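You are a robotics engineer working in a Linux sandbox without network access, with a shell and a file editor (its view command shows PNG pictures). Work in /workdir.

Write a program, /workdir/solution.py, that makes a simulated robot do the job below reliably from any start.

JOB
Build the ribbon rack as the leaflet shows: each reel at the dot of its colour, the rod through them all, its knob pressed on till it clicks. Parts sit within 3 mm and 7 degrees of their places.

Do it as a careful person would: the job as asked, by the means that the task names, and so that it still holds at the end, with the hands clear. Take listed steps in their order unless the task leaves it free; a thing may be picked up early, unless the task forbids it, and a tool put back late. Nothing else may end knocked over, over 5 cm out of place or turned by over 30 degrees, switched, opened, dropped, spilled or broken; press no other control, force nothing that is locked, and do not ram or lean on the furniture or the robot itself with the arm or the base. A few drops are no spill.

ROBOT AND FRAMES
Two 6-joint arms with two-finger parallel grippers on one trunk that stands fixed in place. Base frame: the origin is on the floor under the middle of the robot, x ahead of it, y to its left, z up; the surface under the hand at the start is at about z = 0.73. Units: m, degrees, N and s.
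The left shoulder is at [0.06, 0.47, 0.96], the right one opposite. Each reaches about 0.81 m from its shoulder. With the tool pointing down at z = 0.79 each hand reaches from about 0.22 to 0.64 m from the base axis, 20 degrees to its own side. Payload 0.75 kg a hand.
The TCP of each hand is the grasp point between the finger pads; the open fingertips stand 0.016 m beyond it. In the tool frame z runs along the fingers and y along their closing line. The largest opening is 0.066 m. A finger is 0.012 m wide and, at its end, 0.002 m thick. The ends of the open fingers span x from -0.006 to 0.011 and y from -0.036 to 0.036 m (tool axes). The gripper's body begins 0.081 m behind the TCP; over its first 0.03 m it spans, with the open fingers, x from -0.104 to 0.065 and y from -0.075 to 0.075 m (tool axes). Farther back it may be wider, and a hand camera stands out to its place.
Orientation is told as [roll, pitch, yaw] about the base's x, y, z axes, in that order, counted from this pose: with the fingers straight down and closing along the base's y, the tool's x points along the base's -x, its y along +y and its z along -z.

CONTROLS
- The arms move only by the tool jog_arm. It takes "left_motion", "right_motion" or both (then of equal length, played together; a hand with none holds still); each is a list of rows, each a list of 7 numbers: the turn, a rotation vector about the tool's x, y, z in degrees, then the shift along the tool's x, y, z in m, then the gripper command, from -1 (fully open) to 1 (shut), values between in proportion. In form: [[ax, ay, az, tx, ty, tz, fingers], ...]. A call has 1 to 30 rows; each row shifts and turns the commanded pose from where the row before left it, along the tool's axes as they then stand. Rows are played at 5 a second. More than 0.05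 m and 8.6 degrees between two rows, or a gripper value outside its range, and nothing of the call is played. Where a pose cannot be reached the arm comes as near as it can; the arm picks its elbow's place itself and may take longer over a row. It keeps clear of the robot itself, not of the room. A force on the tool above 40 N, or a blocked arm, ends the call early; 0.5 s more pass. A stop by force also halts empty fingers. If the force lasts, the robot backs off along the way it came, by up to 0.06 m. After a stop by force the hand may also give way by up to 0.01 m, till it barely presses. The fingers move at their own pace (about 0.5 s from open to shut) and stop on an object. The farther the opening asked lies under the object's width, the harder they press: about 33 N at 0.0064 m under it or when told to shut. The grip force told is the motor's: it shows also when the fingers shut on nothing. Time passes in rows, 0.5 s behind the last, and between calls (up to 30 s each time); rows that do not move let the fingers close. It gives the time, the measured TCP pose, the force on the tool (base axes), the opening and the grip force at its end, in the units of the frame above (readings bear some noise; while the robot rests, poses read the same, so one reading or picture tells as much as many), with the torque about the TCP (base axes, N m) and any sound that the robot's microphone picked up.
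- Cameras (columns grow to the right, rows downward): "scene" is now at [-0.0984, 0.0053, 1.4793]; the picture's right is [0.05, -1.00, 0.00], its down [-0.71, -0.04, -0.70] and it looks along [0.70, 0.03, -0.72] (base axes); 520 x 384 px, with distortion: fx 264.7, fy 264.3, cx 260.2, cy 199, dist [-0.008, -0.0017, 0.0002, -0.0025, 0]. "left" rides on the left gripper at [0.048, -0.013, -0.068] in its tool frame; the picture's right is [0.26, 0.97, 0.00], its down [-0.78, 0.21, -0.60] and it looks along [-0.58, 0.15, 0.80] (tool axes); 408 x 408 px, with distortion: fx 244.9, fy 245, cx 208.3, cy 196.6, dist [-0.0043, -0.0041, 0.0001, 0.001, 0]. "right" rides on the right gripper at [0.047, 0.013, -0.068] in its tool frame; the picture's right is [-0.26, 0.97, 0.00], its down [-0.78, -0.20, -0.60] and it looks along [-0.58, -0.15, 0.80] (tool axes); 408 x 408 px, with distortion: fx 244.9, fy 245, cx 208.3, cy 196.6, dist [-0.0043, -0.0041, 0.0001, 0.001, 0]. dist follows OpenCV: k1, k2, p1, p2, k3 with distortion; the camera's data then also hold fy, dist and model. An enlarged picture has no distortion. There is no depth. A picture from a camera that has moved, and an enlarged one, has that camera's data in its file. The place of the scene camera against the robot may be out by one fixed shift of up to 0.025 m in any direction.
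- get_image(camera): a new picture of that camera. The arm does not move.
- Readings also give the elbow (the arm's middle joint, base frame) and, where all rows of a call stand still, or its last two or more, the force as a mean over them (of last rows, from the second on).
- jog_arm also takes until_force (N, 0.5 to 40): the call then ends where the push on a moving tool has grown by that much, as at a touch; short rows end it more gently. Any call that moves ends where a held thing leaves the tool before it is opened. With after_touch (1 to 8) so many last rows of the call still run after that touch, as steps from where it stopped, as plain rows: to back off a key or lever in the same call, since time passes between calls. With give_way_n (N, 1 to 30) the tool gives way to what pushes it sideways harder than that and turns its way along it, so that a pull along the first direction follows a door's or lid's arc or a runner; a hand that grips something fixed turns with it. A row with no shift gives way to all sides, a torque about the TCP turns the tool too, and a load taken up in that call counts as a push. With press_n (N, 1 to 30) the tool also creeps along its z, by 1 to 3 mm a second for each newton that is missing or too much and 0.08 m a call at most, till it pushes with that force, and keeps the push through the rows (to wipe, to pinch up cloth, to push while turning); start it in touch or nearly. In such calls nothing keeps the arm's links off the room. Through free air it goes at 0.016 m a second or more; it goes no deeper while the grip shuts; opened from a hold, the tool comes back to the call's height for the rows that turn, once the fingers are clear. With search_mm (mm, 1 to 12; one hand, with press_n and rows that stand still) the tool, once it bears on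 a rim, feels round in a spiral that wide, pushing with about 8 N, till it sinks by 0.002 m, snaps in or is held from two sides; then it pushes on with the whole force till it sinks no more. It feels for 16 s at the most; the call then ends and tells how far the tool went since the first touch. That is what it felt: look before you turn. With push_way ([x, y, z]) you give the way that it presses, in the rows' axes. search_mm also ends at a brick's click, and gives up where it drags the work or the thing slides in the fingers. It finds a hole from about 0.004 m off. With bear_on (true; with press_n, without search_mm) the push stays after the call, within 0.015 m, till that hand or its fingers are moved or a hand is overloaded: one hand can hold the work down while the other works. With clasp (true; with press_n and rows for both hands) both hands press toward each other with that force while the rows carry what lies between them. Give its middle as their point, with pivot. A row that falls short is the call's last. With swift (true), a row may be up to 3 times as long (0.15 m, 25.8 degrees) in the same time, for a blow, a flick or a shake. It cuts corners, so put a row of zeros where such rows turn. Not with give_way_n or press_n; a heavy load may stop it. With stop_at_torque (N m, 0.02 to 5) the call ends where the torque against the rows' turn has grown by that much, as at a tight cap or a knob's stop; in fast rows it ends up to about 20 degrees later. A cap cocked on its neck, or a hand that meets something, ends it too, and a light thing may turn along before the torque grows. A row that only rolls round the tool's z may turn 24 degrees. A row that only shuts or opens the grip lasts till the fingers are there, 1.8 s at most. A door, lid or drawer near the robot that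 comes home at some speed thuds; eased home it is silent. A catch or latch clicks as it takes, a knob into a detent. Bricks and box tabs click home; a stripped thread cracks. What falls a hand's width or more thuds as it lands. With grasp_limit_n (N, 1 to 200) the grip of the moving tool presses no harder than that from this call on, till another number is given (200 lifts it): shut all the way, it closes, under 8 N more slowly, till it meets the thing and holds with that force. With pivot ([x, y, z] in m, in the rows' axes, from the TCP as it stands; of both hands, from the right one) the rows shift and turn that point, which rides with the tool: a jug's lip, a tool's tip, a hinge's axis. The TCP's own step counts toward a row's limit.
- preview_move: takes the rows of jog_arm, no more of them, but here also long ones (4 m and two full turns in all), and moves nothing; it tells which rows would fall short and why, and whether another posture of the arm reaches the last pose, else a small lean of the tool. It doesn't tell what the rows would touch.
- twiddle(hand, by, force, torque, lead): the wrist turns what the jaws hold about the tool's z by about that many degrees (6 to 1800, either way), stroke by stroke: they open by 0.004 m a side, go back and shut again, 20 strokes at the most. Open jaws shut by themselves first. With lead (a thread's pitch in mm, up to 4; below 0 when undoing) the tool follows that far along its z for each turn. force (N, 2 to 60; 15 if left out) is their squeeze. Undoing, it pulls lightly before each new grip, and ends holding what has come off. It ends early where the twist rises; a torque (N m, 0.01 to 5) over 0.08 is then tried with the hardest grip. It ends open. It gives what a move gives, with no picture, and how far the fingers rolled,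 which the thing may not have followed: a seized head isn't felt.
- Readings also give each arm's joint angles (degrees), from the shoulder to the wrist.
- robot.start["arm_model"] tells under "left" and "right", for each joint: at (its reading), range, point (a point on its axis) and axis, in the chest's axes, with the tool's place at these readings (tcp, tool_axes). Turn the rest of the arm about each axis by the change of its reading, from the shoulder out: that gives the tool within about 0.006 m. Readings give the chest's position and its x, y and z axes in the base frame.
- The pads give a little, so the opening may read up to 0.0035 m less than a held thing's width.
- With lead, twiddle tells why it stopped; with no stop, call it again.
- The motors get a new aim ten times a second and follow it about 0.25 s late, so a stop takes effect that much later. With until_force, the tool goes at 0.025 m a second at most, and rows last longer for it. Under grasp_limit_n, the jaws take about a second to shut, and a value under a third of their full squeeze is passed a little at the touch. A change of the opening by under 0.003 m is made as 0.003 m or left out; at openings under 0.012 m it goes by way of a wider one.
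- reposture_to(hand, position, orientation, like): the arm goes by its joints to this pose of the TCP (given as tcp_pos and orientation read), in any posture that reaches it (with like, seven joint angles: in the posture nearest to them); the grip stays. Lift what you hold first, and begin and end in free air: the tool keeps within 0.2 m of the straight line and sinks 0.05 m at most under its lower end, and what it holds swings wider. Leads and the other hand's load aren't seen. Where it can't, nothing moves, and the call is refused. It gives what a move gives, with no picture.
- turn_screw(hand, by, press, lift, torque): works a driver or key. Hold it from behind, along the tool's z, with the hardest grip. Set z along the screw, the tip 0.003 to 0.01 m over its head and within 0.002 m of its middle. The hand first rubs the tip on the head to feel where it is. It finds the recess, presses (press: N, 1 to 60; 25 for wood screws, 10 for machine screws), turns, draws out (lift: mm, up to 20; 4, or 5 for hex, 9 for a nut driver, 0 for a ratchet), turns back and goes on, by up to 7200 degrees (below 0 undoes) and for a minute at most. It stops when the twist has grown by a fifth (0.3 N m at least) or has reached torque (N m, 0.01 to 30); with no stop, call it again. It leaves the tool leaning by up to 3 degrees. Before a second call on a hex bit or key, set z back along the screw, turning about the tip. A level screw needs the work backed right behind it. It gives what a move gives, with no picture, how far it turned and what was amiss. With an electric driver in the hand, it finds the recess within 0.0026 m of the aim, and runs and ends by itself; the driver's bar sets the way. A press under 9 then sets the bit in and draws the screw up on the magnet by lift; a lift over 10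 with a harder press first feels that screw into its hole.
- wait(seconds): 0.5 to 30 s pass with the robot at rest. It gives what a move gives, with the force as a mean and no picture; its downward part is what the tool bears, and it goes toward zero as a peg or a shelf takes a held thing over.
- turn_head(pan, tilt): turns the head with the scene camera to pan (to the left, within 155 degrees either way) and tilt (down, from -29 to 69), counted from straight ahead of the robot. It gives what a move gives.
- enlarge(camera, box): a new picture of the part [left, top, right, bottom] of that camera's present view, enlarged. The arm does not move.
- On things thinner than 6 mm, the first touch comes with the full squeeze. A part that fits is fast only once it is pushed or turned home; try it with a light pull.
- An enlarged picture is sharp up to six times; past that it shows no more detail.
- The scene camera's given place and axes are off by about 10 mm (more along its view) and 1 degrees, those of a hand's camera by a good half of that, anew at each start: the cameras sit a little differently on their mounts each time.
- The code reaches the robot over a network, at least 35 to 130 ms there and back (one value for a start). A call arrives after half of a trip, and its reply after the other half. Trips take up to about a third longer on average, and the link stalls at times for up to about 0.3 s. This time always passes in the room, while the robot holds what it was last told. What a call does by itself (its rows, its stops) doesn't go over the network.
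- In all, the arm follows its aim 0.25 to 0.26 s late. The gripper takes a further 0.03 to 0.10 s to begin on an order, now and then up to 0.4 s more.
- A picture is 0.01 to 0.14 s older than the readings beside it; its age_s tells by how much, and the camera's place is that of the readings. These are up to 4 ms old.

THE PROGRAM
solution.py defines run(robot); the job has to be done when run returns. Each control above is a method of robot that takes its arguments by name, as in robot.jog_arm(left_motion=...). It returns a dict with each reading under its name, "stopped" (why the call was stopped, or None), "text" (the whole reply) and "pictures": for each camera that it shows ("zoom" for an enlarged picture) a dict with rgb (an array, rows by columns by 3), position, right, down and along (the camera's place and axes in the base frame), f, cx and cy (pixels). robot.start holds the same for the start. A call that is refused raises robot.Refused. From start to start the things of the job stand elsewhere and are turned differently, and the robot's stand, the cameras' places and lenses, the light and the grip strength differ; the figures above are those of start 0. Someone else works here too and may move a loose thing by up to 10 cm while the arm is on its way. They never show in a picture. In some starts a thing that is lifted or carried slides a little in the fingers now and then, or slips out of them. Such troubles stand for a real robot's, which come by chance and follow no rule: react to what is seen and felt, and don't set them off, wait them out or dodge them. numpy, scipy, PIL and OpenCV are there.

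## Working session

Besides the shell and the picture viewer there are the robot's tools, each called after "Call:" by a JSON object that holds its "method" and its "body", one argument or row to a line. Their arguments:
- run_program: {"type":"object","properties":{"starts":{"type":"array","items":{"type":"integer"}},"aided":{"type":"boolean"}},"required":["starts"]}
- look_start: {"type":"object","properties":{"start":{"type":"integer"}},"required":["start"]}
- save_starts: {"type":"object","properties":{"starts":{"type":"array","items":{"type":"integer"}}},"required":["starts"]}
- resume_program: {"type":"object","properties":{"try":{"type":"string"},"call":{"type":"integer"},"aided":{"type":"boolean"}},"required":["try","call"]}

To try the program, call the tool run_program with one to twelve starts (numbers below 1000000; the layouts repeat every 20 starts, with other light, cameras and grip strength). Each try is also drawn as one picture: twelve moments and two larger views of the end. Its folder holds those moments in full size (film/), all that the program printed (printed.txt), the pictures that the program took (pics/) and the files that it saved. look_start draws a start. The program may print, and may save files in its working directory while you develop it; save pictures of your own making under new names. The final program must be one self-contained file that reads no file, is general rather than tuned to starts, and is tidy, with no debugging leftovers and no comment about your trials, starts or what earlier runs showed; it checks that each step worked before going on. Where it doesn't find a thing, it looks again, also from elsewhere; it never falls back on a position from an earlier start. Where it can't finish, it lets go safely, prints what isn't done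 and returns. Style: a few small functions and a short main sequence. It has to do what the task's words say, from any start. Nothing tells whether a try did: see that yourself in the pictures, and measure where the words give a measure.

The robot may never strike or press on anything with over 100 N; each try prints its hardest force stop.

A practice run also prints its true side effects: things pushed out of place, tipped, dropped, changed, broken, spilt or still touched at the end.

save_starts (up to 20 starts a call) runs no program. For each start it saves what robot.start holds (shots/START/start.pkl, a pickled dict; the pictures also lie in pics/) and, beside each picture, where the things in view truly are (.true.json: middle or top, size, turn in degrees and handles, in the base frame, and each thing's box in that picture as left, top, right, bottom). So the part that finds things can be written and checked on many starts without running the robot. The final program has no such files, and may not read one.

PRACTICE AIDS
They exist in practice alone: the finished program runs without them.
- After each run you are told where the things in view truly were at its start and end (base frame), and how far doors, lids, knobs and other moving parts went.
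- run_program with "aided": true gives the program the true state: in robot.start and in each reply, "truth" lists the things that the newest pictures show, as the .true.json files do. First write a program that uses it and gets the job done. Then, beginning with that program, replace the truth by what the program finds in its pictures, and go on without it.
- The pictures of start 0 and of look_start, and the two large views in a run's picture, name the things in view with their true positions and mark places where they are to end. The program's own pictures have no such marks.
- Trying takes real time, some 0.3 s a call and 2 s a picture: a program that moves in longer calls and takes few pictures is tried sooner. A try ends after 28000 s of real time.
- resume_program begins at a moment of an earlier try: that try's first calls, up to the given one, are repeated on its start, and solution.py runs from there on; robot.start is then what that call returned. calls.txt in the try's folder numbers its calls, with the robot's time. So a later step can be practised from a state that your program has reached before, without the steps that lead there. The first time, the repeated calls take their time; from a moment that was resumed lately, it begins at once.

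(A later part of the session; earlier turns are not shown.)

```bash
cd /workdir && cat build.sh && cat d.sh && wc -l src/*.py && ls
```

```text
#!/bin/sh
# usage: build.sh [tail file]  (default: src/z_main.py)
cd /workdir; cat src/[a-y]_*.py ${1:-src/z_main.py} > solution.py; python3 -m py_compile solution.py
#!/bin/sh
cd /workdir; cat ${1:-src/z_main.py} exp/debug.py > /tmp/t.py; ./build.sh /tmp/t.py
  101 src/a_head.py
  140 src/b_shapes.py
  208 src/c_kit.py
  281 src/d_vision.py
  241 src/e_arm.py
  211 src/f_eyes.py
  115 src/g_plan.py
  444 src/h_moves.py
  164 src/z_main.py
 1905 total
Cr.pkl
F.json
P.json
__pycache__
build.sh
calib.py
calib2.py
calib3.py
cams.pkl
d.sh
dev.py
drop.sh
drops.pkl
e1.pkl
ed.py
ends.py
exp
kin0.py
mats.pkl
mont.py
pics
r.sh
runs
search_cases.pkl
shots
solution.py
src
src_v1
src_v10
src_v2
src_v3
src_v4
src_v5
src_v6
src_v7
src_v8
src_v9
start0
stitch.py
sum.sh
t1.py
t10.py
t11.py
t12.py
t13.py
t14.py
t15.py
t16.py
t17.py
t18.py
t19.py
t2.py
t20.py
t21.py
t22.py
t23.py
t24.py
t25.py
t26.py
t27.py
t28.py
t29.py
t3.py
t30.py
t31.py
t32.py
t33.py
t34.py
t35.py
t36.py
t37.py
t38.py
t39.py
t4.py
t40.py
t41.py
t42.py
t43.py
t44.py
t45.py
t46.py
t47.py
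t48.py
t49.py
t5.py
t50.py
t51.py
t52.py
t53.py
t54.py
t55.py
t56.py
t57.old
t57.out
t57.py
t58.py
t59.py
t6.py
t60.py
t61.py
t62.py
t63.py
t64.py
t65.py
t66.py
t67.py
t68.py
t69.out
t69.py
t7.py
t70.py
t71.py
t72.py
t73.py
t8.py
t9.py
x.sh
xlib.py
```

```bash
cd /workdir && ./build.sh; awk 'length>120{print FILENAME": "FNR": "length}' solution.py; wc -l solution.py; sed -n 1,420p solution.py
```

```text
1905 solution.py
"""Builds the ribbon rack: ends, dividers, reels, rod, knob and rails, in the leaflet's order.

The arms' own readings are too coarse for the fits, so every grasp and placement is steered by
eye: 3-D models of the mat, the parts and the fingers are fitted to the edges in the pictures.
Lengths are in millimetres and angles in degrees, except where the robot's controls are called.
"""
from collections import Counter, namedtuple
from contextlib import contextmanager, suppress
from functools import cache
from itertools import product

import cv2
import numpy as np
from scipy.ndimage import binary_erosion, median
from scipy.optimize import linear_sum_assignment
from scipy.spatial import ConvexHull
from scipy.spatial.transform import Rotation

X, Y, Z = np.eye(3)
RANDOM = np.random.default_rng(0)


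class Stuck(Exception):
    """A step could not be done."""


class Missing(Exception):
    """A thing is not where it was thought to be."""

    def __init__(self, thing):
        super().__init__(thing.name)
        self.thing = thing


# ---------------------------------------------------------------- poses

def pose(at=(0, 0, 0), turn=(0, 0, 0)):
    """A 4 x 4 pose from a position and a rotation vector."""
    T = np.eye(4)
    T[:3, :3] = cv2.Rodrigues(np.radians(np.array(turn, float)))[0]
    T[:3, 3] = at
    return T


def turned(axis, angle):
    return pose(turn=np.asarray(axis) * angle)


def raised(T, height):
    return pose(height * Z) @ T


def backed(T, way):
    return T @ pose(-way * Z)


def inverse(T):
    out = np.eye(4)
    out[:3, :3] = T[:3, :3].T
    out[:3, 3] = -T[:3, :3].T @ T[:3, 3]
    return out


def carry(T, points):
    return np.asarray(points, float) @ T[:3, :3].T + T[:3, 3]


def twist(T):
    """Position and rotation vector of a pose, as six numbers."""
    return np.r_[T[:3, 3], Rotation.from_matrix(T[:3, :3]).as_rotvec(degrees=True)]


def poses_from(steps):
    """Poses from rows of six numbers: position and rotation vector."""
    poses = np.tile(np.eye(4), (len(steps), 1, 1))
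    poses[:, :3, :3] = Rotation.from_rotvec(steps[:, 3:], degrees=True).as_matrix()
    poses[:, :3, 3] = steps[:, :3]
    return poses


def variations(*ranges):
    """Poses for all combinations of six ranges, each given as (half its width, its step) or 0."""
    axes = [np.arange(-r[0], r[0] + 1e-6, r[1]) if r else [0.0] for r in ranges]
    return poses_from(np.stack(np.meshgrid(*axes), -1).reshape(-1, 6))


def between(A, B, share):
    step = twist(inverse(A) @ B) * share
    return A @ pose(step[:3], step[3:])


def apart(A, B):
    """The distance and the angle between two poses."""
    step = twist(inverse(A) @ B)
    return np.linalg.norm(step[:3]), np.linalg.norm(step[3:])


def unit(v):
    return v / np.maximum(np.linalg.norm(v, axis=-1, keepdims=True), 1e-9)


# ---------------------------------------------------------------- shapes

PAINTS = {
    'unknown': (128, 128, 128), 'hole': (128, 128, 128), 'dot': (128, 128, 128), 'mat': (69, 74, 87),
    'wood': (179, 137, 91), 'brown': (92, 60, 43), 'black': (45, 38, 34), 'slot': (55, 39, 23),
    'white': (172, 152, 132), 'steel': (178, 162, 149), 'red': (167, 58, 50), 'pink': (195, 114, 124),
    'yellow': (205, 156, 53), 'green': (76, 114, 69), 'blue': (66, 82, 130), 'purple': (114, 70, 117),
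}
PAINT_NAMES = list(PAINTS)
PAINT_LOGS = np.log(np.array(list(PAINTS.values())) + 25)
UNKNOWN, HOLE, DOT, MAT, WOOD, BROWN, BLACK = range(7)


class Solid:
    """A convex piece of one colour, with points along its edges."""

    def __init__(self, corners, paint, spacing=1.5):
        corners = np.array(corners, float)
        hull = ConvexHull(corners)
        self.paint = PAINT_NAMES.index(paint)
        self.corners = corners[hull.vertices]
        self.planes = hull.equations[np.unique(hull.equations.round(4) + 0.0, axis=0, return_index=True)[1]]
        self.middle = (corners.min(0) + corners.max(0)) / 2
        self.radius = np.linalg.norm(corners - self.middle, axis=1).max()
        edges = []
        for i, face in enumerate(hull.simplices):
            for k, j in enumerate(hull.neighbors[i]):
                first, second = hull.equations[i, :3], hull.equations[j, :3]
                if j < i or first @ second > 0.9999:
                    continue
                a, b = corners[np.delete(face, k)]
                length = np.linalg.norm(b - a)
                if length > 0.5:
                    n = int(np.ceil(length / spacing))
                    points = a + np.outer((np.arange(n) + 0.5) / n, b - a)
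                    edges.append(np.c_[points, np.tile(np.r_[(b - a) / length, first, second], (n, 1))])
        self.edges = np.vstack(edges)
        self.cloud = np.vstack([self.corners, self.edges[:, :3]])
        self.cloud = self.cloud[np.unique(np.floor(self.cloud / 4), axis=0, return_index=True)[1]]

    def hit(self, eye, rays):
        """Distances along the rays to the solid, and the faces that they meet."""
        slope = rays @ self.planes[:, :3].T
        with np.errstate(divide='ignore', invalid='ignore'):
            t = -(self.planes[:, :3] @ eye + self.planes[:, 3]) / slope
        entries = np.where(slope < 0, t, -np.inf)
        face = entries.argmax(1)
        near = entries[np.arange(len(rays)), face]
        far = np.where(slope >= 0, t, np.inf).min(1)
        return np.where((near < far) & (near > 0), near, np.inf), face


def box(xs, ys, zs, paint, spacing=1.5):
    return Solid([(x, y, z) for x in xs for y in ys for z in zs], paint, spacing)


def prism(outline, ys, paint):
    """An outline in x and z, drawn out along y."""
    return Solid([(x, y, z) for x, z in outline for y in ys], paint)


def lathe(profile, paint, axis='y', at=(0, 0, 0), sides=32):
    """A round piece from (place along the axis, radius) pairs."""
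    a = (np.arange(sides) + 0.5) * 2 * np.pi / sides
    grow = 2 / (1 + np.cos(np.pi / sides))
    points = np.vstack([np.c_[r * grow * np.cos(a), np.full(sides, s), r * grow * np.sin(a)] for s, r in profile])
    return Solid((points if axis == 'y' else points[:, [0, 2, 1]]) + at, paint)


class Body:
    """A rigid thing that rides on its parent."""

    def __init__(self, name, solids=(), parent=None, local=None):
        self.name, self.parent = name, parent
        self.local = np.eye(4) if local is None else local
        self.solids = list(solids)
        drawn = [s.edges for s in self.solids if s.paint != UNKNOWN]
        self.edges = np.vstack(drawn) if drawn else np.zeros((0, 12))
        self.middles = np.array([s.middle for s in self.solids]).reshape(-1, 3)
        self.radii = np.array([s.radius for s in self.solids])

    @property
    def world(self):
        return self.local if self.parent is None else self.parent.world @ self.local

    def within(self, other):
        return inverse(other.world) @ self.world

    def ride_on(self, parent):
        self.local, self.parent = self.within(parent), parent

    def rides_on(self, other):
        return self is other or (self.parent is not None and self.parent.rides_on(other))


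def cast(bodies, frame, rays):
    """Distance, paint, face normal and id of the solids that rays from a frame's origin meet."""
    rays = unit(rays)
    depth, normal = np.full(len(rays), np.inf), np.zeros((len(rays), 3))
    paint, owner = np.full(len(rays), UNKNOWN), np.zeros(len(rays), np.int64)
    for body in bodies:
        T = inverse(body.world) @ frame
        eye, local = T[:3, 3], rays @ T[:3, :3].T
        offsets = body.middles - eye
        grazing = (offsets ** 2).sum(1) - body.radii ** 2
        near = offsets @ local.T > np.where(grazing > 0, np.sqrt(np.abs(grazing)), -np.inf)[:, None]
        for solid, mask in zip(body.solids, near):
            which = np.flatnonzero(mask)
            if len(which):
                t, face = solid.hit(eye, local[which])
                closer = t < depth[which]
                which = which[closer]
                depth[which], paint[which], owner[which] = t[closer], solid.paint, id(solid)
                normal[which] = solid.planes[face[closer], :3] @ T[:3, :3]
    return depth, paint, normal, owner


class Bulk:
    """Bodies frozen in one frame, to measure how near they come to others."""

    def __init__(self, bodies, frame=np.eye(4)):
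        placed = [(inverse(frame) @ body.world, solid) for body in bodies for solid in body.solids]
        self.planes = [solid.planes @ inverse(T) for T, solid in placed]
        self.middles = np.array([carry(T, solid.middle) for T, solid in placed])
        self.radii = np.array([solid.radius for _, solid in placed])
        self.corners = np.vstack([carry(T, solid.corners[::len(solid.corners) // 24 + 1]) for T, solid in placed])
        self.cloud = np.vstack([carry(T, solid.cloud) for T, solid in placed])

    def distance(self, points, most):
        squares = (points ** 2).sum(1) - 2 * self.middles @ points.T + (self.middles ** 2).sum(1)[:, None]
        near = squares < (self.radii[:, None] + most) ** 2
        for k in np.flatnonzero(near.any(1)):
            most = min(most, (points[near[k]] @ self.planes[k][:, :3].T + self.planes[k][:, 3]).max(1).min())
        return most

    def gap(self, T, other, most=12):
        """The distance to the other bulk when this one's frame is at T, up to `most`."""
        return self.distance(carry(inverse(T), other.cloud), other.distance(carry(T, self.corners), most))


# ---------------------------------------------------------------- the kit

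MAT_HEIGHT, MAT_THICKNESS = 739.0, 9.0
SLOT_PITCH, SLOT_FLOOR, BASE_TOP, AXLE = 34.0, 20.0, 32.0, 60.0
ROD_TIP, ROD_NECK, ROD_BUTT = 122.0, -104.0, -122.0
REEL_STANDS = [(x, y) for x in (-40.5, 84.5) for y in (230.3, 305.3, 380.3)]
COLOURS = [PAINT_NAMES.index(name) for name in ('red', 'pink', 'yellow', 'blue', 'purple', 'green')]


def plate_shape(paint):
    outline = [(-22, 0), (22, 0), (22, 48), (16, 54), (-16, 54), (-22, 48)]
    return [prism(outline, (-3, 3), paint), lathe([(-3.05, 4.9), (3.05, 4.9)], 'hole', at=(0, 0, 40), sides=20)]


def end_shape():
    pins = [lathe([(24, 2.5), (33, 2.5), (36, 1.2)], 'steel', 'z', (x, 0, 0), 12) for x in (-50, 50)]
    return plate_shape('brown') + [box((-58, 58), (-3, 3), (12.6, 24), 'brown')] + pins


def reel_shape():
    flanges = [lathe([(y * 12, 28), (y * 10.4, 28)], 'white') for y in (-1, 1)]
    rings = [lathe([(-12 - out, r), (12 + out, r)], paint)
             for out, r, paint in ((0.04, 21.9, 'dot'), (0.08, 14, 'white'), (0.12, 8, 'hole'))]
    return flanges + [lathe([(-10.4, 26.7), (10.4, 26.7)], 'dot')] + rings


def rod_shape():
    return [lathe([(ROD_NECK, 3.7), (ROD_TIP - 6, 3.7), (ROD_TIP, 1.4)], 'steel', sides=16),
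            lathe([(ROD_BUTT, 8.5), (ROD_BUTT + 3, 11), (ROD_NECK - 2, 11), (ROD_NECK, 9)], 'brown', sides=24)]


def knob_shape():
    return [lathe([(-11, 10), (-10, 11), (8, 11), (11, 8)], 'red', sides=24),
            lathe([(-11.05, 5.3), (0, 5.3)], 'hole', sides=16)]


def rail_shape():
    holes = [lathe([(-4.05, 3.5), (4.05, 3.5)], 'hole', 'z', (0, y, 0), 16) for y in (-102, 102)]
    return [box((-6, 6), (-114, 114), (-4, 4), 'brown')] + holes


def base_shape():
    """The base, with a row of dots on either side; the pictures tell which of the two rows is there."""
    solids = [box((-62, 62), (-125, 125), (2, BASE_TOP), 'wood')]
    solids += [box((-22.3, 22.3), slot_y(k) + np.array([-3.3, 3.3]), (31.9, 32.05), 'slot') for k in range(7)]
    for y in slot_y(np.arange(6) + 0.5):
        solids += [lathe([(31.9, 6.5), (32.05, 6.5)], 'dot', 'z', (x, y, 0), 20) for x in (-34, 34)]
        solids += [prism([(s * 9.5, 32), (s * 24, 32), (s * 24, 39.3), (s * 20.8, 39.3)], (y - 11, y + 11), 'wood')
                   for s in (-1, 1)]
    return solids


def slot_y(k):
    return (k - 3) * SLOT_PITCH


def mat_body():
    """The mat with its grid; the origin is in the middle of its top."""
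    layers = ((-0.8, 0), 'mat'), ((-9, -0.8), 'wood')
    mat = Body('mat', [box((-164.7, 164.7), (-439.7, 439.7), zs, paint, 3) for zs, paint in layers],
               local=pose((400, 0, MAT_HEIGHT)))
    grid = [(x, y, 0, *Y, *Z, *Z) for x in range(-150, 151, 50) for y in range(-424, 425, 3)]
    grid += [(x, y, 0, *X, *Z, *Z) for y in range(-425, 426, 50) for x in range(-149, 150, 3)]
    mat.edges = np.vstack([mat.edges, grid])
    return mat


def holders_shape():
    solids = [box((63.2, 127.2), (-411.8, -179.8), (0, 10), 'wood'),
              box((-101.8, -37.8), (-359.9, -229.9), (0, 10), 'wood')]
    solids += [box((-62, -38), (y - 7, y + 7), (0, 18), 'unknown') for y in (-76, 70)]
    solids += [box((x - 11, x + 11), (y - 6, y + 6), (0, 12), 'unknown') for x in (-97.7, -141.9) for y in (-60, 60)]
    solids += [box((x - 22, x + 22), (y - 12, y + 12), (0, 7), 'unknown') for x, y in REEL_STANDS]
    return solids + [box((-138, -110), (201, 221), (0, 5), 'unknown')]


def leaflet_shape():
    """The leaning board; its print and the room behind it are unknown."""
    return [prism([(0, 6), (10, 0), (158, 257), (148, 263)], (-209, 209), 'white'),
            prism([(5.5, 16), (148, 264), (180, 0), (20, 0)], (-197, 197), 'unknown')]


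FINGERS_DOWN = np.diag([-1.0, 1.0, -1.0, 1.0])
Grip = namedtuple('Grip', 'pose across opening cost')


def post(at, heading, tilt):
    """A hand's pose with the fingers tilted from straight down toward the heading."""
    return pose(at) @ turned(Z, heading) @ turned(Y, -tilt) @ FINGERS_DOWN


def grip(point, depth, heading, tilt, widths, cost, roll=np.eye(4)):
    """The fingertips `depth` beyond a point of a part; at heading 0 they close along the part's y."""
    return Grip(pose(point) @ roll @ post((0, 0, 0), heading, tilt) @ pose((-2.8, 0, depth - 16)), *widths, cost)


# For each kind of part: the grips to fit it with, and further ones to pick it up however it has fallen.
PLATE_GRIPS = [grip((0, 0, 30), 0, 0, t, (6, 20), ((t - 35) / 25) ** 2) for t in (0, 10, 20, 28, 35, 42, 50, 57)]
PLATE_SPARE = [grip((0, 0, 32), 0, 0, t, (6, 20), 1) for t in (-70, -45, -20, 70)]
PLATE_SPARE += [grip((0, 0, 27), 0, 0, t, (6, 20), 2) for t in (-135, -100, 100, 135, 180)]
PLATE_SPARE += [grip((0, 0, z), 1.6 - 4.4 * abs(np.cos(np.radians(t))), 90, s * t, (44, 56), 1) for s in (-1, 1)
                for z, t in [*product((41, 33), (38, 45, 52, 60, 68, 78, 90)), *product((42,), (102, 114, 125, 135))]]
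PLATE_SPARE += [grip((0, 0, 27), 1.6 - 4.4 * abs(np.sin(np.radians(t))), 0, t, (54, 66), 2, turned(X, s * 90))
                for s in (-1, 1) for t in (-35, 0, 35)]
CROSSBAR_GRIPS = [grip((x, 0, 18.3), 1.6 - 5.2 * abs(np.sin(np.radians(t))), 0, t, (11, 22), 2, turned(X, s * 90))
                  for x in (-35, 35) for s in (-1, 1) for t in (-40, -20, 0, 20, 40)]
REEL_GRIPS = [grip((0, 0, 0), 8, 90, t, (54, 66), ((t - 10) / 40) ** 2) for t in range(-40, 41, 8)]
REEL_SPARE = [grip((0, 0, 0), 4, 90, s * t, (54, 66), 1) for s in (-1, 1) for t in (48, 56, 64, 72, 80, 90)]
REEL_SPARE += [grip((0, 0, 20), 6, 0, 0, (24, 36), 1)]
ROD_GRIPS = [grip((0, -115, 0), 7, 90, t, (22, 32), ((t - 25) / 20) ** 2) for t in (5, 12, 18, 25, 32, 40)]
ROD_SPARE = [grip((0, y, 0), depth, 90, t, (7, 18), 2 - depth / 4)
             for y in (-85, -30, 30) for t in (-25, 0, 25) for depth in (2.5, 5)]
BACKING_GRIPS = [grip((0, -116, 0), 5, 90, t, (22, 32), ((t - 60) / 20) ** 2) for t in (30, 40, 50, 60)]
KNOB_GRIPS = [grip((0, 1, 0), 3, -90, t, (22, 32), ((t - 45) / 20) ** 2) for t in (15, 25, 35, 40, 45, 55, 65)]
HEAD_PUSHES = [grip((0, ROD_BUTT - 3, -3), 0, 90, t, (0, 0), ((t - 55) / 15) ** 2) for t in (40, 48, 55, 62)]
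KNOB_PUSHES = [grip((0, 14.5, -3), 0, -90, t, (0, 0), ((t - 55) / 15) ** 2) for t in (40, 48, 55, 62)]
KNOB_SPARE = [grip((0, 0, 0), 3, -90, t, (22, 32), 1) for t in (-90, -70, -55, -45, -30, -15, 0, 78, 90)]
RAIL_GRIPS = [grip((0, y, 0), 3 - t / 20, 90, t, (12, 18), (y / 90) ** 2 + (t / 40) ** 2 + lean / 5, turned(Y, lean))
              for y in (0, -40, -78, -105) for t in (0, 15, 25, 35, 42) for lean in (0, 8)]
RAIL_SPARE = [grip((0, y, 0), 3, 90, t, (8, 18), 1, turned(Y, 90)) for y in (0, -40, -78) for t in (-20, 0, 20)]
RAIL_SPARE += [grip((0, -105, 0), 0, 90, t, (across, 20), 3, turned(Y, roll + lean)) for t in (35, 52)
               for across, roll in ((12, 0), (8, 90)) for lean in (-12, 0, 12)]


class Place(Body):
    """Where a part may be set, on the mat or on the base, and what that adds to the cost of its way."""

    def __init__(self, parent, local, cost=0):
        super().__init__('place', (), parent, local)
        self.cost = cost


class Part(Body):
    """A piece of the kit, with the ways to hold it and the turns that leave it looking the same."""

    def __init__(self, name, solids, mat, at, grips=(), spare=(), spins=1, reversible=True):
        super().__init__(name, solids, mat, pose(at))
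        self.grips, self.spare, self.last_place = grips, spare, None
        self.corners = np.vstack([solid.corners for solid in solids])
        self.middle, self.size = (self.corners.min(0) + self.corners.max(0)) / 2, np.ptp(self.corners, axis=0).max()
        self.turns = np.array([turned(Y, 360 * k / spins) @ turned(Z, 180 * n)
                               for k in range(spins) for n in range(1 + reversible)])

    def miss(self, place):
        """How far the part is from a place, as shift and turn, taken in the nearest of its like poses."""
        misses = self.within(place) @ self.turns
        return twist(misses[np.trace(misses, axis1=1, axis2=2).argmax()])

    def sits(self, place, shift=4.0, turn=7.0):
        miss = np.abs(self.miss(place))
        return miss[:3].max() < shift and miss[3:].max() < turn

    def skin(self):
        """Points spread over the part's surface, each with its normal and its paint."""
        alone, rows = [Body(self.name, self.solids)], []
        for turn in (Rotation.create_group('I') * Rotation.from_rotvec((0.3, 0.2, 0))).as_rotvec(degrees=True):
            frame = pose(self.middle, turn) @ pose(-3000 * Z)
            rays = unit(np.c_[RANDOM.uniform(-0.6, 0.6, (3000, 2)) * self.size, np.full(3000, 3000)])
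            depth, paint, normal, _ = cast(alone, frame, rays)
            hit = paint > DOT
            rows.append(np.c_[carry(frame, rays[hit] * depth[hit, None]), normal[hit] @ frame[:3, :3].T, paint[hit]])
        return RANDOM.permutation(np.vstack(rows))[:4000].astype(np.float32)


class Kit:
    """Every thing of the job, first where the mat's holders would have it."""

    def __init__(self):
        self.mat = mat = mat_body()
        self.table = Body('table', [box((-185, 400), (-500, 460), (-40, -9), 'wood', 500)], mat)
        self.leaflet = Body('leaflet', leaflet_shape(), mat, pose((200, 0, -9)))
        self.holders = Body('holders', holders_shape(), mat)
        self.base = Part('base', base_shape(), mat, (70, 0, 0), reversible=False)
        self.ends = [Part('end', end_shape(), mat, (-69.8, y, 0), PLATE_GRIPS, PLATE_SPARE + CROSSBAR_GRIPS)
                     for y in (-249.9, -339.9)]
        self.dividers = [Part('divider', plate_shape('white'), mat, (95.2, y, 0), PLATE_GRIPS, PLATE_SPARE)
                         for y in -199.8 - 48 * np.arange(5)]
        self.reels = [Part('reel', reel_shape(), mat, (x, y, 28), REEL_GRIPS, REEL_SPARE, 48) for x, y in REEL_STANDS]
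        self.rod = Part('rod', rod_shape(), mat, (-50.4, -0.5, 16), ROD_GRIPS, ROD_SPARE, 36, False)
```

```bash
cd /workdir && sed -n 420,740p solution.py
```

```text
        self.rod = Part('rod', rod_shape(), mat, (-50.4, -0.5, 16), ROD_GRIPS, ROD_SPARE, 36, False)
        self.knob = Part('knob', knob_shape(), mat, (-124, 211.4, 11), KNOB_GRIPS, KNOB_SPARE, 36, False)
        self.knob.clicked = False
        self.rails = [Part('rail', rail_shape(), mat, (x, 0, 11), RAIL_GRIPS, RAIL_SPARE, 2) for x in (-97.7, -141.9)]
        self.parts = self.ends + self.dividers + self.reels + [self.rod, self.knob] + self.rails
        self.things = [mat, self.holders, self.base] + self.parts

    def on_base(self, x, y, z, turn=0):
        return Place(self.base, turned(Z, turn) @ pose((x, y, z)))


def finger_shape(side):
    """One finger, with its tip's inner face at y = 0."""
    corners = [(x, y, 16) for x in (-2.1, 7.8) for y in (-0.1, 1.7)]
    corners += [(19, 5.8, -45.6), (19.9, 29.5, -46.1), (-23.3, 5.8, -42.6), (-23.3, 29.5, -42.6)]
    return [Solid(np.array(corners) * (1, side, 1), 'black', 1.0),
            lathe([(side * 7, 13), (side * 34, 13)], 'unknown', at=(17, 0, -49), sides=10),
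            box((-25, 22), (side * 7, side * 40), (-81, -42), 'unknown')]


def finger_pair(opening, hand=None):
    return [Body('finger', finger_shape(side), hand, pose(side * opening / 2 * Y)) for side in (-1, 1)]


def palm_shape():
    """The gripper's body, its bracket, the camera and the wrist, in the tool's frame."""
    return [box((-30, 35), (-75, 75), (-150, -81), 'unknown'), box((-106, -30), (-26, 26), (-150, -81), 'unknown'),
            box((35, 66), (-30, 30), (-105, -60), 'unknown'), box((-35, 35), (-35, 35), (-235, -150), 'unknown')]


# ---------------------------------------------------------------- fitting the shapes to pictures

class View:
    """One picture, freed of distortion, and the camera body that took it."""

    def __init__(self, picture, camera):
        self.camera = camera
        self.f, self.centre = picture['f'], np.array([picture['cx'], picture['cy']])
        rgb = np.ascontiguousarray(picture['rgb'])
        if 'dist' in picture:
            lens = np.array([[self.f, 0, self.centre[0]], [0, picture['fy'], self.centre[1]], [0, 0, 1]])
            ideal = lens.copy()
            ideal[1, 1] = self.f
            maps = cv2.initUndistortRectifyMap(lens, np.array(picture['dist'], float), None, ideal,
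                                               rgb.shape[1::-1], cv2.CV_32FC1)
            rgb = cv2.remap(rgb, *maps, cv2.INTER_CUBIC, borderMode=cv2.BORDER_REPLICATE)
        self.rgb = rgb.astype(np.float32)
        self.size = np.array(rgb.shape[1::-1])

    def project(self, points):
        """Pixels of points given in the camera's frame."""
        return self.f * points[..., :2] / np.maximum(points[..., 2:], 1e-3) + self.centre

    def inside(self, pixels, margin=2):
        return ((pixels > margin) & (pixels < self.size - 1 - margin)).all(-1)

    def colours(self, pixels):
        flat = pixels.reshape(len(pixels), -1, 2).astype(np.float32)
        found = cv2.remap(self.rgb, flat[..., 0], flat[..., 1], cv2.INTER_LINEAR, borderMode=cv2.BORDER_REPLICATE)
        return found.reshape(pixels.shape[:-1] + (3,))

    def rays(self, pixels):
        return np.c_[(pixels - self.centre) / self.f, np.ones(len(pixels))]

    def cast(self, bodies, pixels):
        return cast(bodies, self.camera.world, self.rays(pixels))


class Camera(Body):
    """One of the robot's cameras; `carrier` is the pose that the readings give for what it rides on."""

    def __init__(self, robot, name, parent=None, carrier=np.eye(4)):
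        picture = robot.get_image(camera=name)['pictures'][name]
        axes = Rotation.from_matrix(np.c_[picture['right'], picture['down'], picture['along']])
        given = pose(np.array(picture['position']) * 1000, axes.as_rotvec(degrees=True))
        super().__init__(name, (), parent, inverse(carrier) @ given)
        self.robot, self.given, self.first = robot, self.local, View(picture, self)

    def view(self):
        return View(self.robot.get_image(camera=self.name)['pictures'][self.name], self)

    def close_view(self, point, width):
        """An enlarged picture of about this width round a point of the world."""
        point = carry(inverse(self.world), point)
        size = int(np.clip(width * self.first.f / np.linalg.norm(point), 70, 380))
        left, top = (int(c) for c in np.clip(self.first.project(point) - size / 2, 0, self.first.size - size))
        reply = self.robot.enlarge(camera=self.name, box=[left, top, left + size, top + size])
        return View(reply['pictures']['zoom'], self)


class Marks:
    """The points on the model's edges that a view should show, and where the picture has them."""

    def __init__(self, view, bodies, wanted, gap=4):
        self.view, self.bodies = view, bodies
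        rows = np.vstack([self.candidates(n, body, gap) for n, body in enumerate(bodies) if body in wanted])
        owner, point, pixel, across, distance, line = (rows[:, 0].astype(int), rows[:, 1:4], rows[:, 4:6],
                                                      rows[:, 6:8], rows[:, 8], rows[:, 9] > 0)
        probes = pixel + across * np.array([0, -0.5, 0.5, -2.2, 2.2])[:, None, None]
        depth, paint, normal, _ = (a.reshape((5, len(rows)) + a.shape[1:])
                                   for a in view.cast(bodies, probes.reshape(-1, 2)))
        seen = (depth[:3].max(0) > distance - 0.6) & (depth[0] > distance - 0.6)
        steady = (paint[1] == paint[3]) & (paint[2] == paint[4]) & (paint[1:3] != UNKNOWN).all(0)
        crease = (paint[1] == paint[2]) & ((normal[1] * normal[2]).sum(1) < 0.8)
        shows = np.where(line, (paint == MAT).all(0), (paint[1] != paint[2]) | crease)
        keep = seen & steady & shows
        self.owner, self.point, self.across, self.line = owner[keep], point[keep], across[keep], line[keep]
        self.sides = paint[1:3, keep]
        self.plain = ~self.line & (crease[keep] | np.isin(self.sides, (HOLE, DOT)).any(0))

    def candidates(self, number, body, gap):
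        T = body.within(self.view.camera)
        sight = inverse(T)[:3, 3] - body.edges[:, :3]
        first, second = body.edges[:, 6:9], body.edges[:, 9:12]
        faces = (first * sight).sum(1) > 0, (second * sight).sum(1) > 0
        bend = (first * second).sum(1)
        edges = body.edges[(faces[0] != faces[1]) | (faces[0] & faces[1] & ((bend < 0.8) | (bend > 0.9999)))]
        at = carry(T, edges[:, :3])
        pixel = self.view.project(at)
        along = self.view.project(at + edges[:, 3:6] @ T[:3, :3].T * 0.1) - pixel
        across = unit(along[:, ::-1] * (1, -1))
        long_enough = np.linalg.norm(along, axis=1) * at[:, 2] / self.view.f > 0.025
        rows = np.c_[np.full(len(at), number), edges[:, :3], pixel, across, np.linalg.norm(at, axis=1),
                     (edges[:, 6:9] * edges[:, 9:12]).sum(1) > 0.9999]
        rows = rows[self.view.inside(pixel, 4) & (at[:, 2] > 15) & long_enough]
        cell = np.floor(rows[:, 4:6] / (gap * (1 + rows[:, 9:10]))) @ (1, 4096)
        return rows[np.unique(cell * 64 + np.floor(np.abs(rows[:, 6]) * 3), return_index=True)[1]]

    def in_camera(self):
        frames = np.array([body.within(self.view.camera) for body in self.bodies])[self.owner]
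        return np.einsum('nij,nj->ni', frames[:, :3, :3], self.point) + frames[:, :3, 3]

    def way(self):
        """The change of colour expected across each edge; brightness counts little, since shade alters it."""
        expected = PAINT_LOGS[self.sides[1]] - PAINT_LOGS[self.sides[0]]
        return unit(expected - 0.75 * expected.mean(1, keepdims=True))

    def edginess(self, rgb):
        """For a profile of colours across each point: how much each step is like the expected edge, and its slope."""
        log = np.log(rgb + 25)
        before, after = (log[:, 1:-11] + log[:, 3:-9]) / 2, (log[:, 9:-3] + log[:, 11:-1]) / 2
        way, change, rise = self.way(), after - before, rgb[:, 7:-5] - rgb[:, 5:-7]
        score = np.einsum('nsc,nc->ns', change, way)
        score -= 0.5 * np.linalg.norm(hue(change) - hue(way)[:, None] * score[..., None], axis=2)
        slope = np.abs(np.einsum('nsc,nc->ns', rise, unit(change[np.arange(len(score)), score.argmax(1)])))
        browner = np.where(self.sides[1] == BROWN, 1, -1)[:, None] * (change @ (0.5, -1, 0.5))
        kinds = [self.line[:, None], self.plain[:, None], np.isin(self.sides, (WOOD, BROWN)).all(0)[:, None]]
        scores = [(log[:, 6:-6] - np.maximum(before, after)).mean(2) * 6,
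                  np.linalg.norm(log[:, 8:-4] - log[:, 4:-8], axis=2) * 0.6,
                  1.5 * browner + 0.25 * np.abs(change.mean(2))]
        slopes = [(2 * log[:, 6:-6] - before - after).mean(2), np.linalg.norm(rise, axis=2), slope]
        return np.select(kinds, scores, score), np.select(kinds, slopes, slope)

    def search(self, reach):
        """Looks up to `reach` pixels to both sides of each point for an edge of the expected colours."""
        pixel = self.view.project(self.in_camera())
        steps = np.arange(-2 * reach - 6, 2 * reach + 7) / 2
        line = pixel[:, None] + steps[:, None] * self.across[:, None]
        along = self.across[:, None, ::-1] * (1, -1)
        score, slope = self.edginess(sum(self.view.colours(line + k * along) for k in (-1.2, 0, 1.2)) / 3)
        steps, rows = steps[6:-6], np.arange(len(score))
        best = (score * (1 - 0.3 * (steps / reach) ** 2)).argmax(1)
        peak = np.where(np.abs(np.arange(len(steps)) - best[:, None]) <= 3, slope, -np.inf).argmax(1)
        inner = np.clip(peak, 1, len(steps) - 2)
        a, b, c = (slope[rows, inner + k] for k in (-1, 0, 1))
        shift = steps[inner] + 0.5 * np.clip((a - c) / np.minimum(2 * (a - 2 * b + c), -1e-6), -1, 1)
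        self.found = pixel + shift[:, None] * self.across
        self.weight = np.clip((score[rows, best] - 0.06) / 0.15, 0, 1) * (peak == inner)
        self.weight *= np.where(self.plain, 0.4 * (reach <= 4), 1) * self.view.inside(self.found)

    def misses(self):
        return ((self.view.project(self.in_camera()) - self.found) * self.across).sum(1)

    def slopes(self, free):
        """How each miss changes as each free body shifts and turns in its own frame."""
        at = self.in_camera()
        pull = np.c_[self.across, -(self.across * at[:, :2]).sum(1) / at[:, 2]] * self.view.f / at[:, 2:]
        blocks = []
        for body in free:
            T = body.within(self.view.camera)
            sign = np.array([b.rides_on(body) for b in self.bodies])[self.owner] * 1.0
            sign -= self.view.camera.rides_on(body)
            blocks.append(sign[:, None] * np.c_[pull @ T[:3, :3],
                                                np.radians(np.cross(at - T[:3, 3], pull) @ T[:3, :3])])
        return np.hstack(blocks)


def sweep(view, bodies, wanted, body, locals_, width):
    """Puts the body at the one of these local poses where the picture's contrasts fit best; returns the score."""
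    marks = Marks(view, bodies, wanted, max(5, width))
    use = ~marks.plain & ~marks.line
    if use.sum() < 8:
        return 0.0
    use = np.flatnonzero(use)[::use.sum() // 400 + 1]
    at, across, way = marks.in_camera()[use], marks.across[use], marks.way()[use]
    T = body.parent.within(view.camera) if body.parent else inverse(view.camera.world)
    moves = T @ locals_ @ inverse(T @ body.local)
    if view.camera.rides_on(body):
        moves = np.linalg.inv(moves)
    log = cv2.GaussianBlur(np.log(view.rgb + 25), (0, 0), width * 0.6)
    scores = []
    for chunk in np.array_split(moves, len(moves) // 500 + 1):
        pixel = view.project(at @ chunk[:, :3, :3].transpose(0, 2, 1) + chunk[:, None, :3, 3])
        after, before = (cv2.remap(log, (pixel + s * width * across).astype(np.float32), None, cv2.INTER_LINEAR)
                         for s in (1, -1))
        scores.append((np.tanh(((after - before) * way).sum(2) / 0.35) * view.inside(pixel, width)).mean(1))
    scores = np.concatenate(scores)
    body.local = np.array(locals_[scores.argmax()])
    return scores.max()


def hue(log):
    return log - log.mean(-1, keepdims=True)


def unlikeness(difference):
    """The size of a difference of log colours; brightness counts least, green against purple most."""
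    return np.linalg.norm(difference @ np.array([(0.2, 0.2, 0.2), (0.9, 0, -0.9), (1.1, -2.2, 1.1)]).T, axis=-1)


class Fit:
    """Moves the free bodies, each within its given spread, till the model's edges lie on the pictures'."""

    def __init__(self, views, bodies, free, wanted=None, reaches=(12, 7, 4, 3)):
        self.free = list(free)
        start = [body.local.copy() for body in free]
        firmness = 1 / np.maximum(np.concatenate(list(free.values())), 1e-3) ** 2
        for reach in reaches:
            self.marks = [Marks(view, bodies, wanted or bodies, 6 if reach > 4 else 4) for view in views]
            self.marks = [m for m in self.marks if len(m.owner)]
            for m in self.marks:
                m.search(reach)
            for scale in np.array([0.6, 0.35, 0.2, 0.15]) * reach:
                matrix = np.diag(firmness)
                vector = firmness * np.concatenate([twist(inverse(s) @ b.local) for s, b in zip(start, free)])
                for m in self.marks:
                    miss, slopes = m.misses(), m.slopes(self.free)
                    weight = m.weight / (1 + (miss / scale) ** 2) ** 2 / max(1, scale) ** 2
                    matrix += slopes.T @ (slopes * weight[:, None])
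                    vector += slopes.T @ (miss * weight)
                for body, step in zip(free, -np.linalg.solve(matrix, vector).reshape(-1, 6)):
                    body.local = body.local @ pose(step[:3], step[3:])
        self.covariance = np.linalg.inv(matrix)

    def agreement(self, *bodies, faint=False):
        """The share of these bodies' edge points that the pictures bear out, and how many there are in all."""
        good = total = 0
        for m in self.marks:
            mine = np.isin(m.owner, [n for n, b in enumerate(m.bodies) if b in bodies or not bodies])
            mine &= faint | ~m.plain
            good += (mine & (m.weight > 0.3 - 0.2 * m.plain) & (np.abs(m.misses()) < 1.2)).sum()
            total += mine.sum()
        return good / max(total, 1), total

    def denies(self, body):
        """Whether the pictures should show the body, and don't."""
        share, total = self.agreement(body)
        return share * total < 0.4 * total - 5


class Sighting:
    """A picture's colours set against those that the model expects, kept as they were when it was taken."""

    def __init__(self, view, bodies):
        self.view, self.back = view, inverse(view.camera.world)
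        log = np.log(cv2.GaussianBlur(view.rgb, (0, 0), 0.7)[::2, ::2] + 25)
        pixels = 2.0 * np.argwhere(np.ones(log.shape[:2]))[:, ::-1]
        depth, paint, normal, solid = (a.reshape(log.shape[:2] + a.shape[1:]) for a in view.cast(bodies, pixels))
        self.depth, self.solid = depth, solid
        tints = [np.median(log[paint == p] - PAINT_LOGS[p], 0) for p in (MAT, WOOD) if (paint == p).sum() > 200]
        untinted = log[:, :, None] - hue(np.mean(tints or [np.zeros(3)], 0))
        self.unlike = np.min([unlikeness(untinted - np.log((np.exp(PAINT_LOGS) - 25) * light + 25))
                              for light in (0.45, 0.7, 1.1)], 0)
        usual = np.minimum(np.take_along_axis(self.unlike, paint[..., None], 2), 0.55)
        faces, face = np.unique(solid * 4096 + (normal @ (900, 130, 20)).round().astype(int), return_inverse=True)
        face = face.reshape(solid.shape)
        typical = np.stack([median(log[..., c], face, np.arange(len(faces))) for c in range(3)], -1)[face]
        foreign = np.minimum(np.minimum(usual, self.unlike[..., [BLACK]]), unlikeness(log - typical)[..., None] + 0.05)
        border = cv2.morphologyEx(paint.astype(np.uint8), cv2.MORPH_GRADIENT, np.ones((3, 3)))
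        known = (paint > DOT) & (paint != BLACK) & (border == 0)
        self.evidence = np.clip((foreign - self.unlike) / 0.15, 0, 1) + np.clip((usual - self.unlike) / 0.4, -0.5, 0)
        self.evidence *= known[..., None]

    def support(self, skin, poses):
        """How well the picture bears out a part, given by points of its skin, at each of these poses."""
        T = (self.back @ poses).astype(np.float32)
        turns = T[:, :3, :3].transpose(0, 2, 1)
        at = skin[:, :3] @ turns + T[:, None, :3, 3]
        distance = np.linalg.norm(at, axis=2)
        facing = np.maximum(0, -(skin[:, 3:6] @ turns * at).sum(2) / distance)
        pixel = self.view.project(at)
        column, row = np.moveaxis(np.clip(pixel / 2 + 0.5, 0, self.view.size // 2 - 1).astype(int), 2, 0)
        shows = self.view.inside(pixel) & (distance < self.depth[row, column] + 3)
        return (facing * shows * self.evidence[row, column, skin[:, 6].astype(int)]).mean(1) * 4

    def hints(self, skin, turns):
        """Poses with these turns that put some point of the skin on a likely pixel, resting on what is behind it."""
        likely = np.maximum(self.evidence[..., np.unique(skin[:, 6]).astype(int)].max(2), 0) * (self.depth < 1500)
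        likely = (cv2.blur(likely, (3, 3)) ** 3 * likely).ravel() + 1e-9
        row, column = np.divmod(RANDOM.choice(len(likely), len(turns), p=likely / likely.sum()), self.depth.shape[1])
        eye = inverse(self.back)[:3, 3]
        rays = unit(self.view.rays(2 * np.c_[column, row])) @ self.back[:3, :3]
        points = skin[:200, :3] @ turns[:, :3, :3].transpose(0, 2, 1)
        chosen = points[np.arange(len(turns)), RANDOM.integers(200, size=len(turns))]
        height = chosen[:, 2] - points[..., 2].min(1)
        reach = np.minimum(self.depth[row, column], 1500) - height / np.maximum(-rays[:, 2], 0.2)
        poses = turns.copy()
        poses[:, :3, 3] = eye + rays * reach[:, None] - chosen
        return poses


# ---------------------------------------------------------------- the arms

UPPER_ARM, FOREARM, WRIST = np.array([60.0, 0, 300]), 300.0, 200.0
EASY_SPAN, FULL_OPENING = 585.0, 66.0
JOINT_LOW, JOINT_HIGH = np.array([-170, -98, 28, -168, 16, -168]), np.array([170, 66, 168, 168, 120, 168])
DEAD_BAND = np.array([0.28, 0.7, 0.4, 0.1, 0.1, 0.15])
STIFFNESS = np.array([1.42, 8.0, 6.5, 0.8, 1.6, 0.8])


def links(side, q):
```

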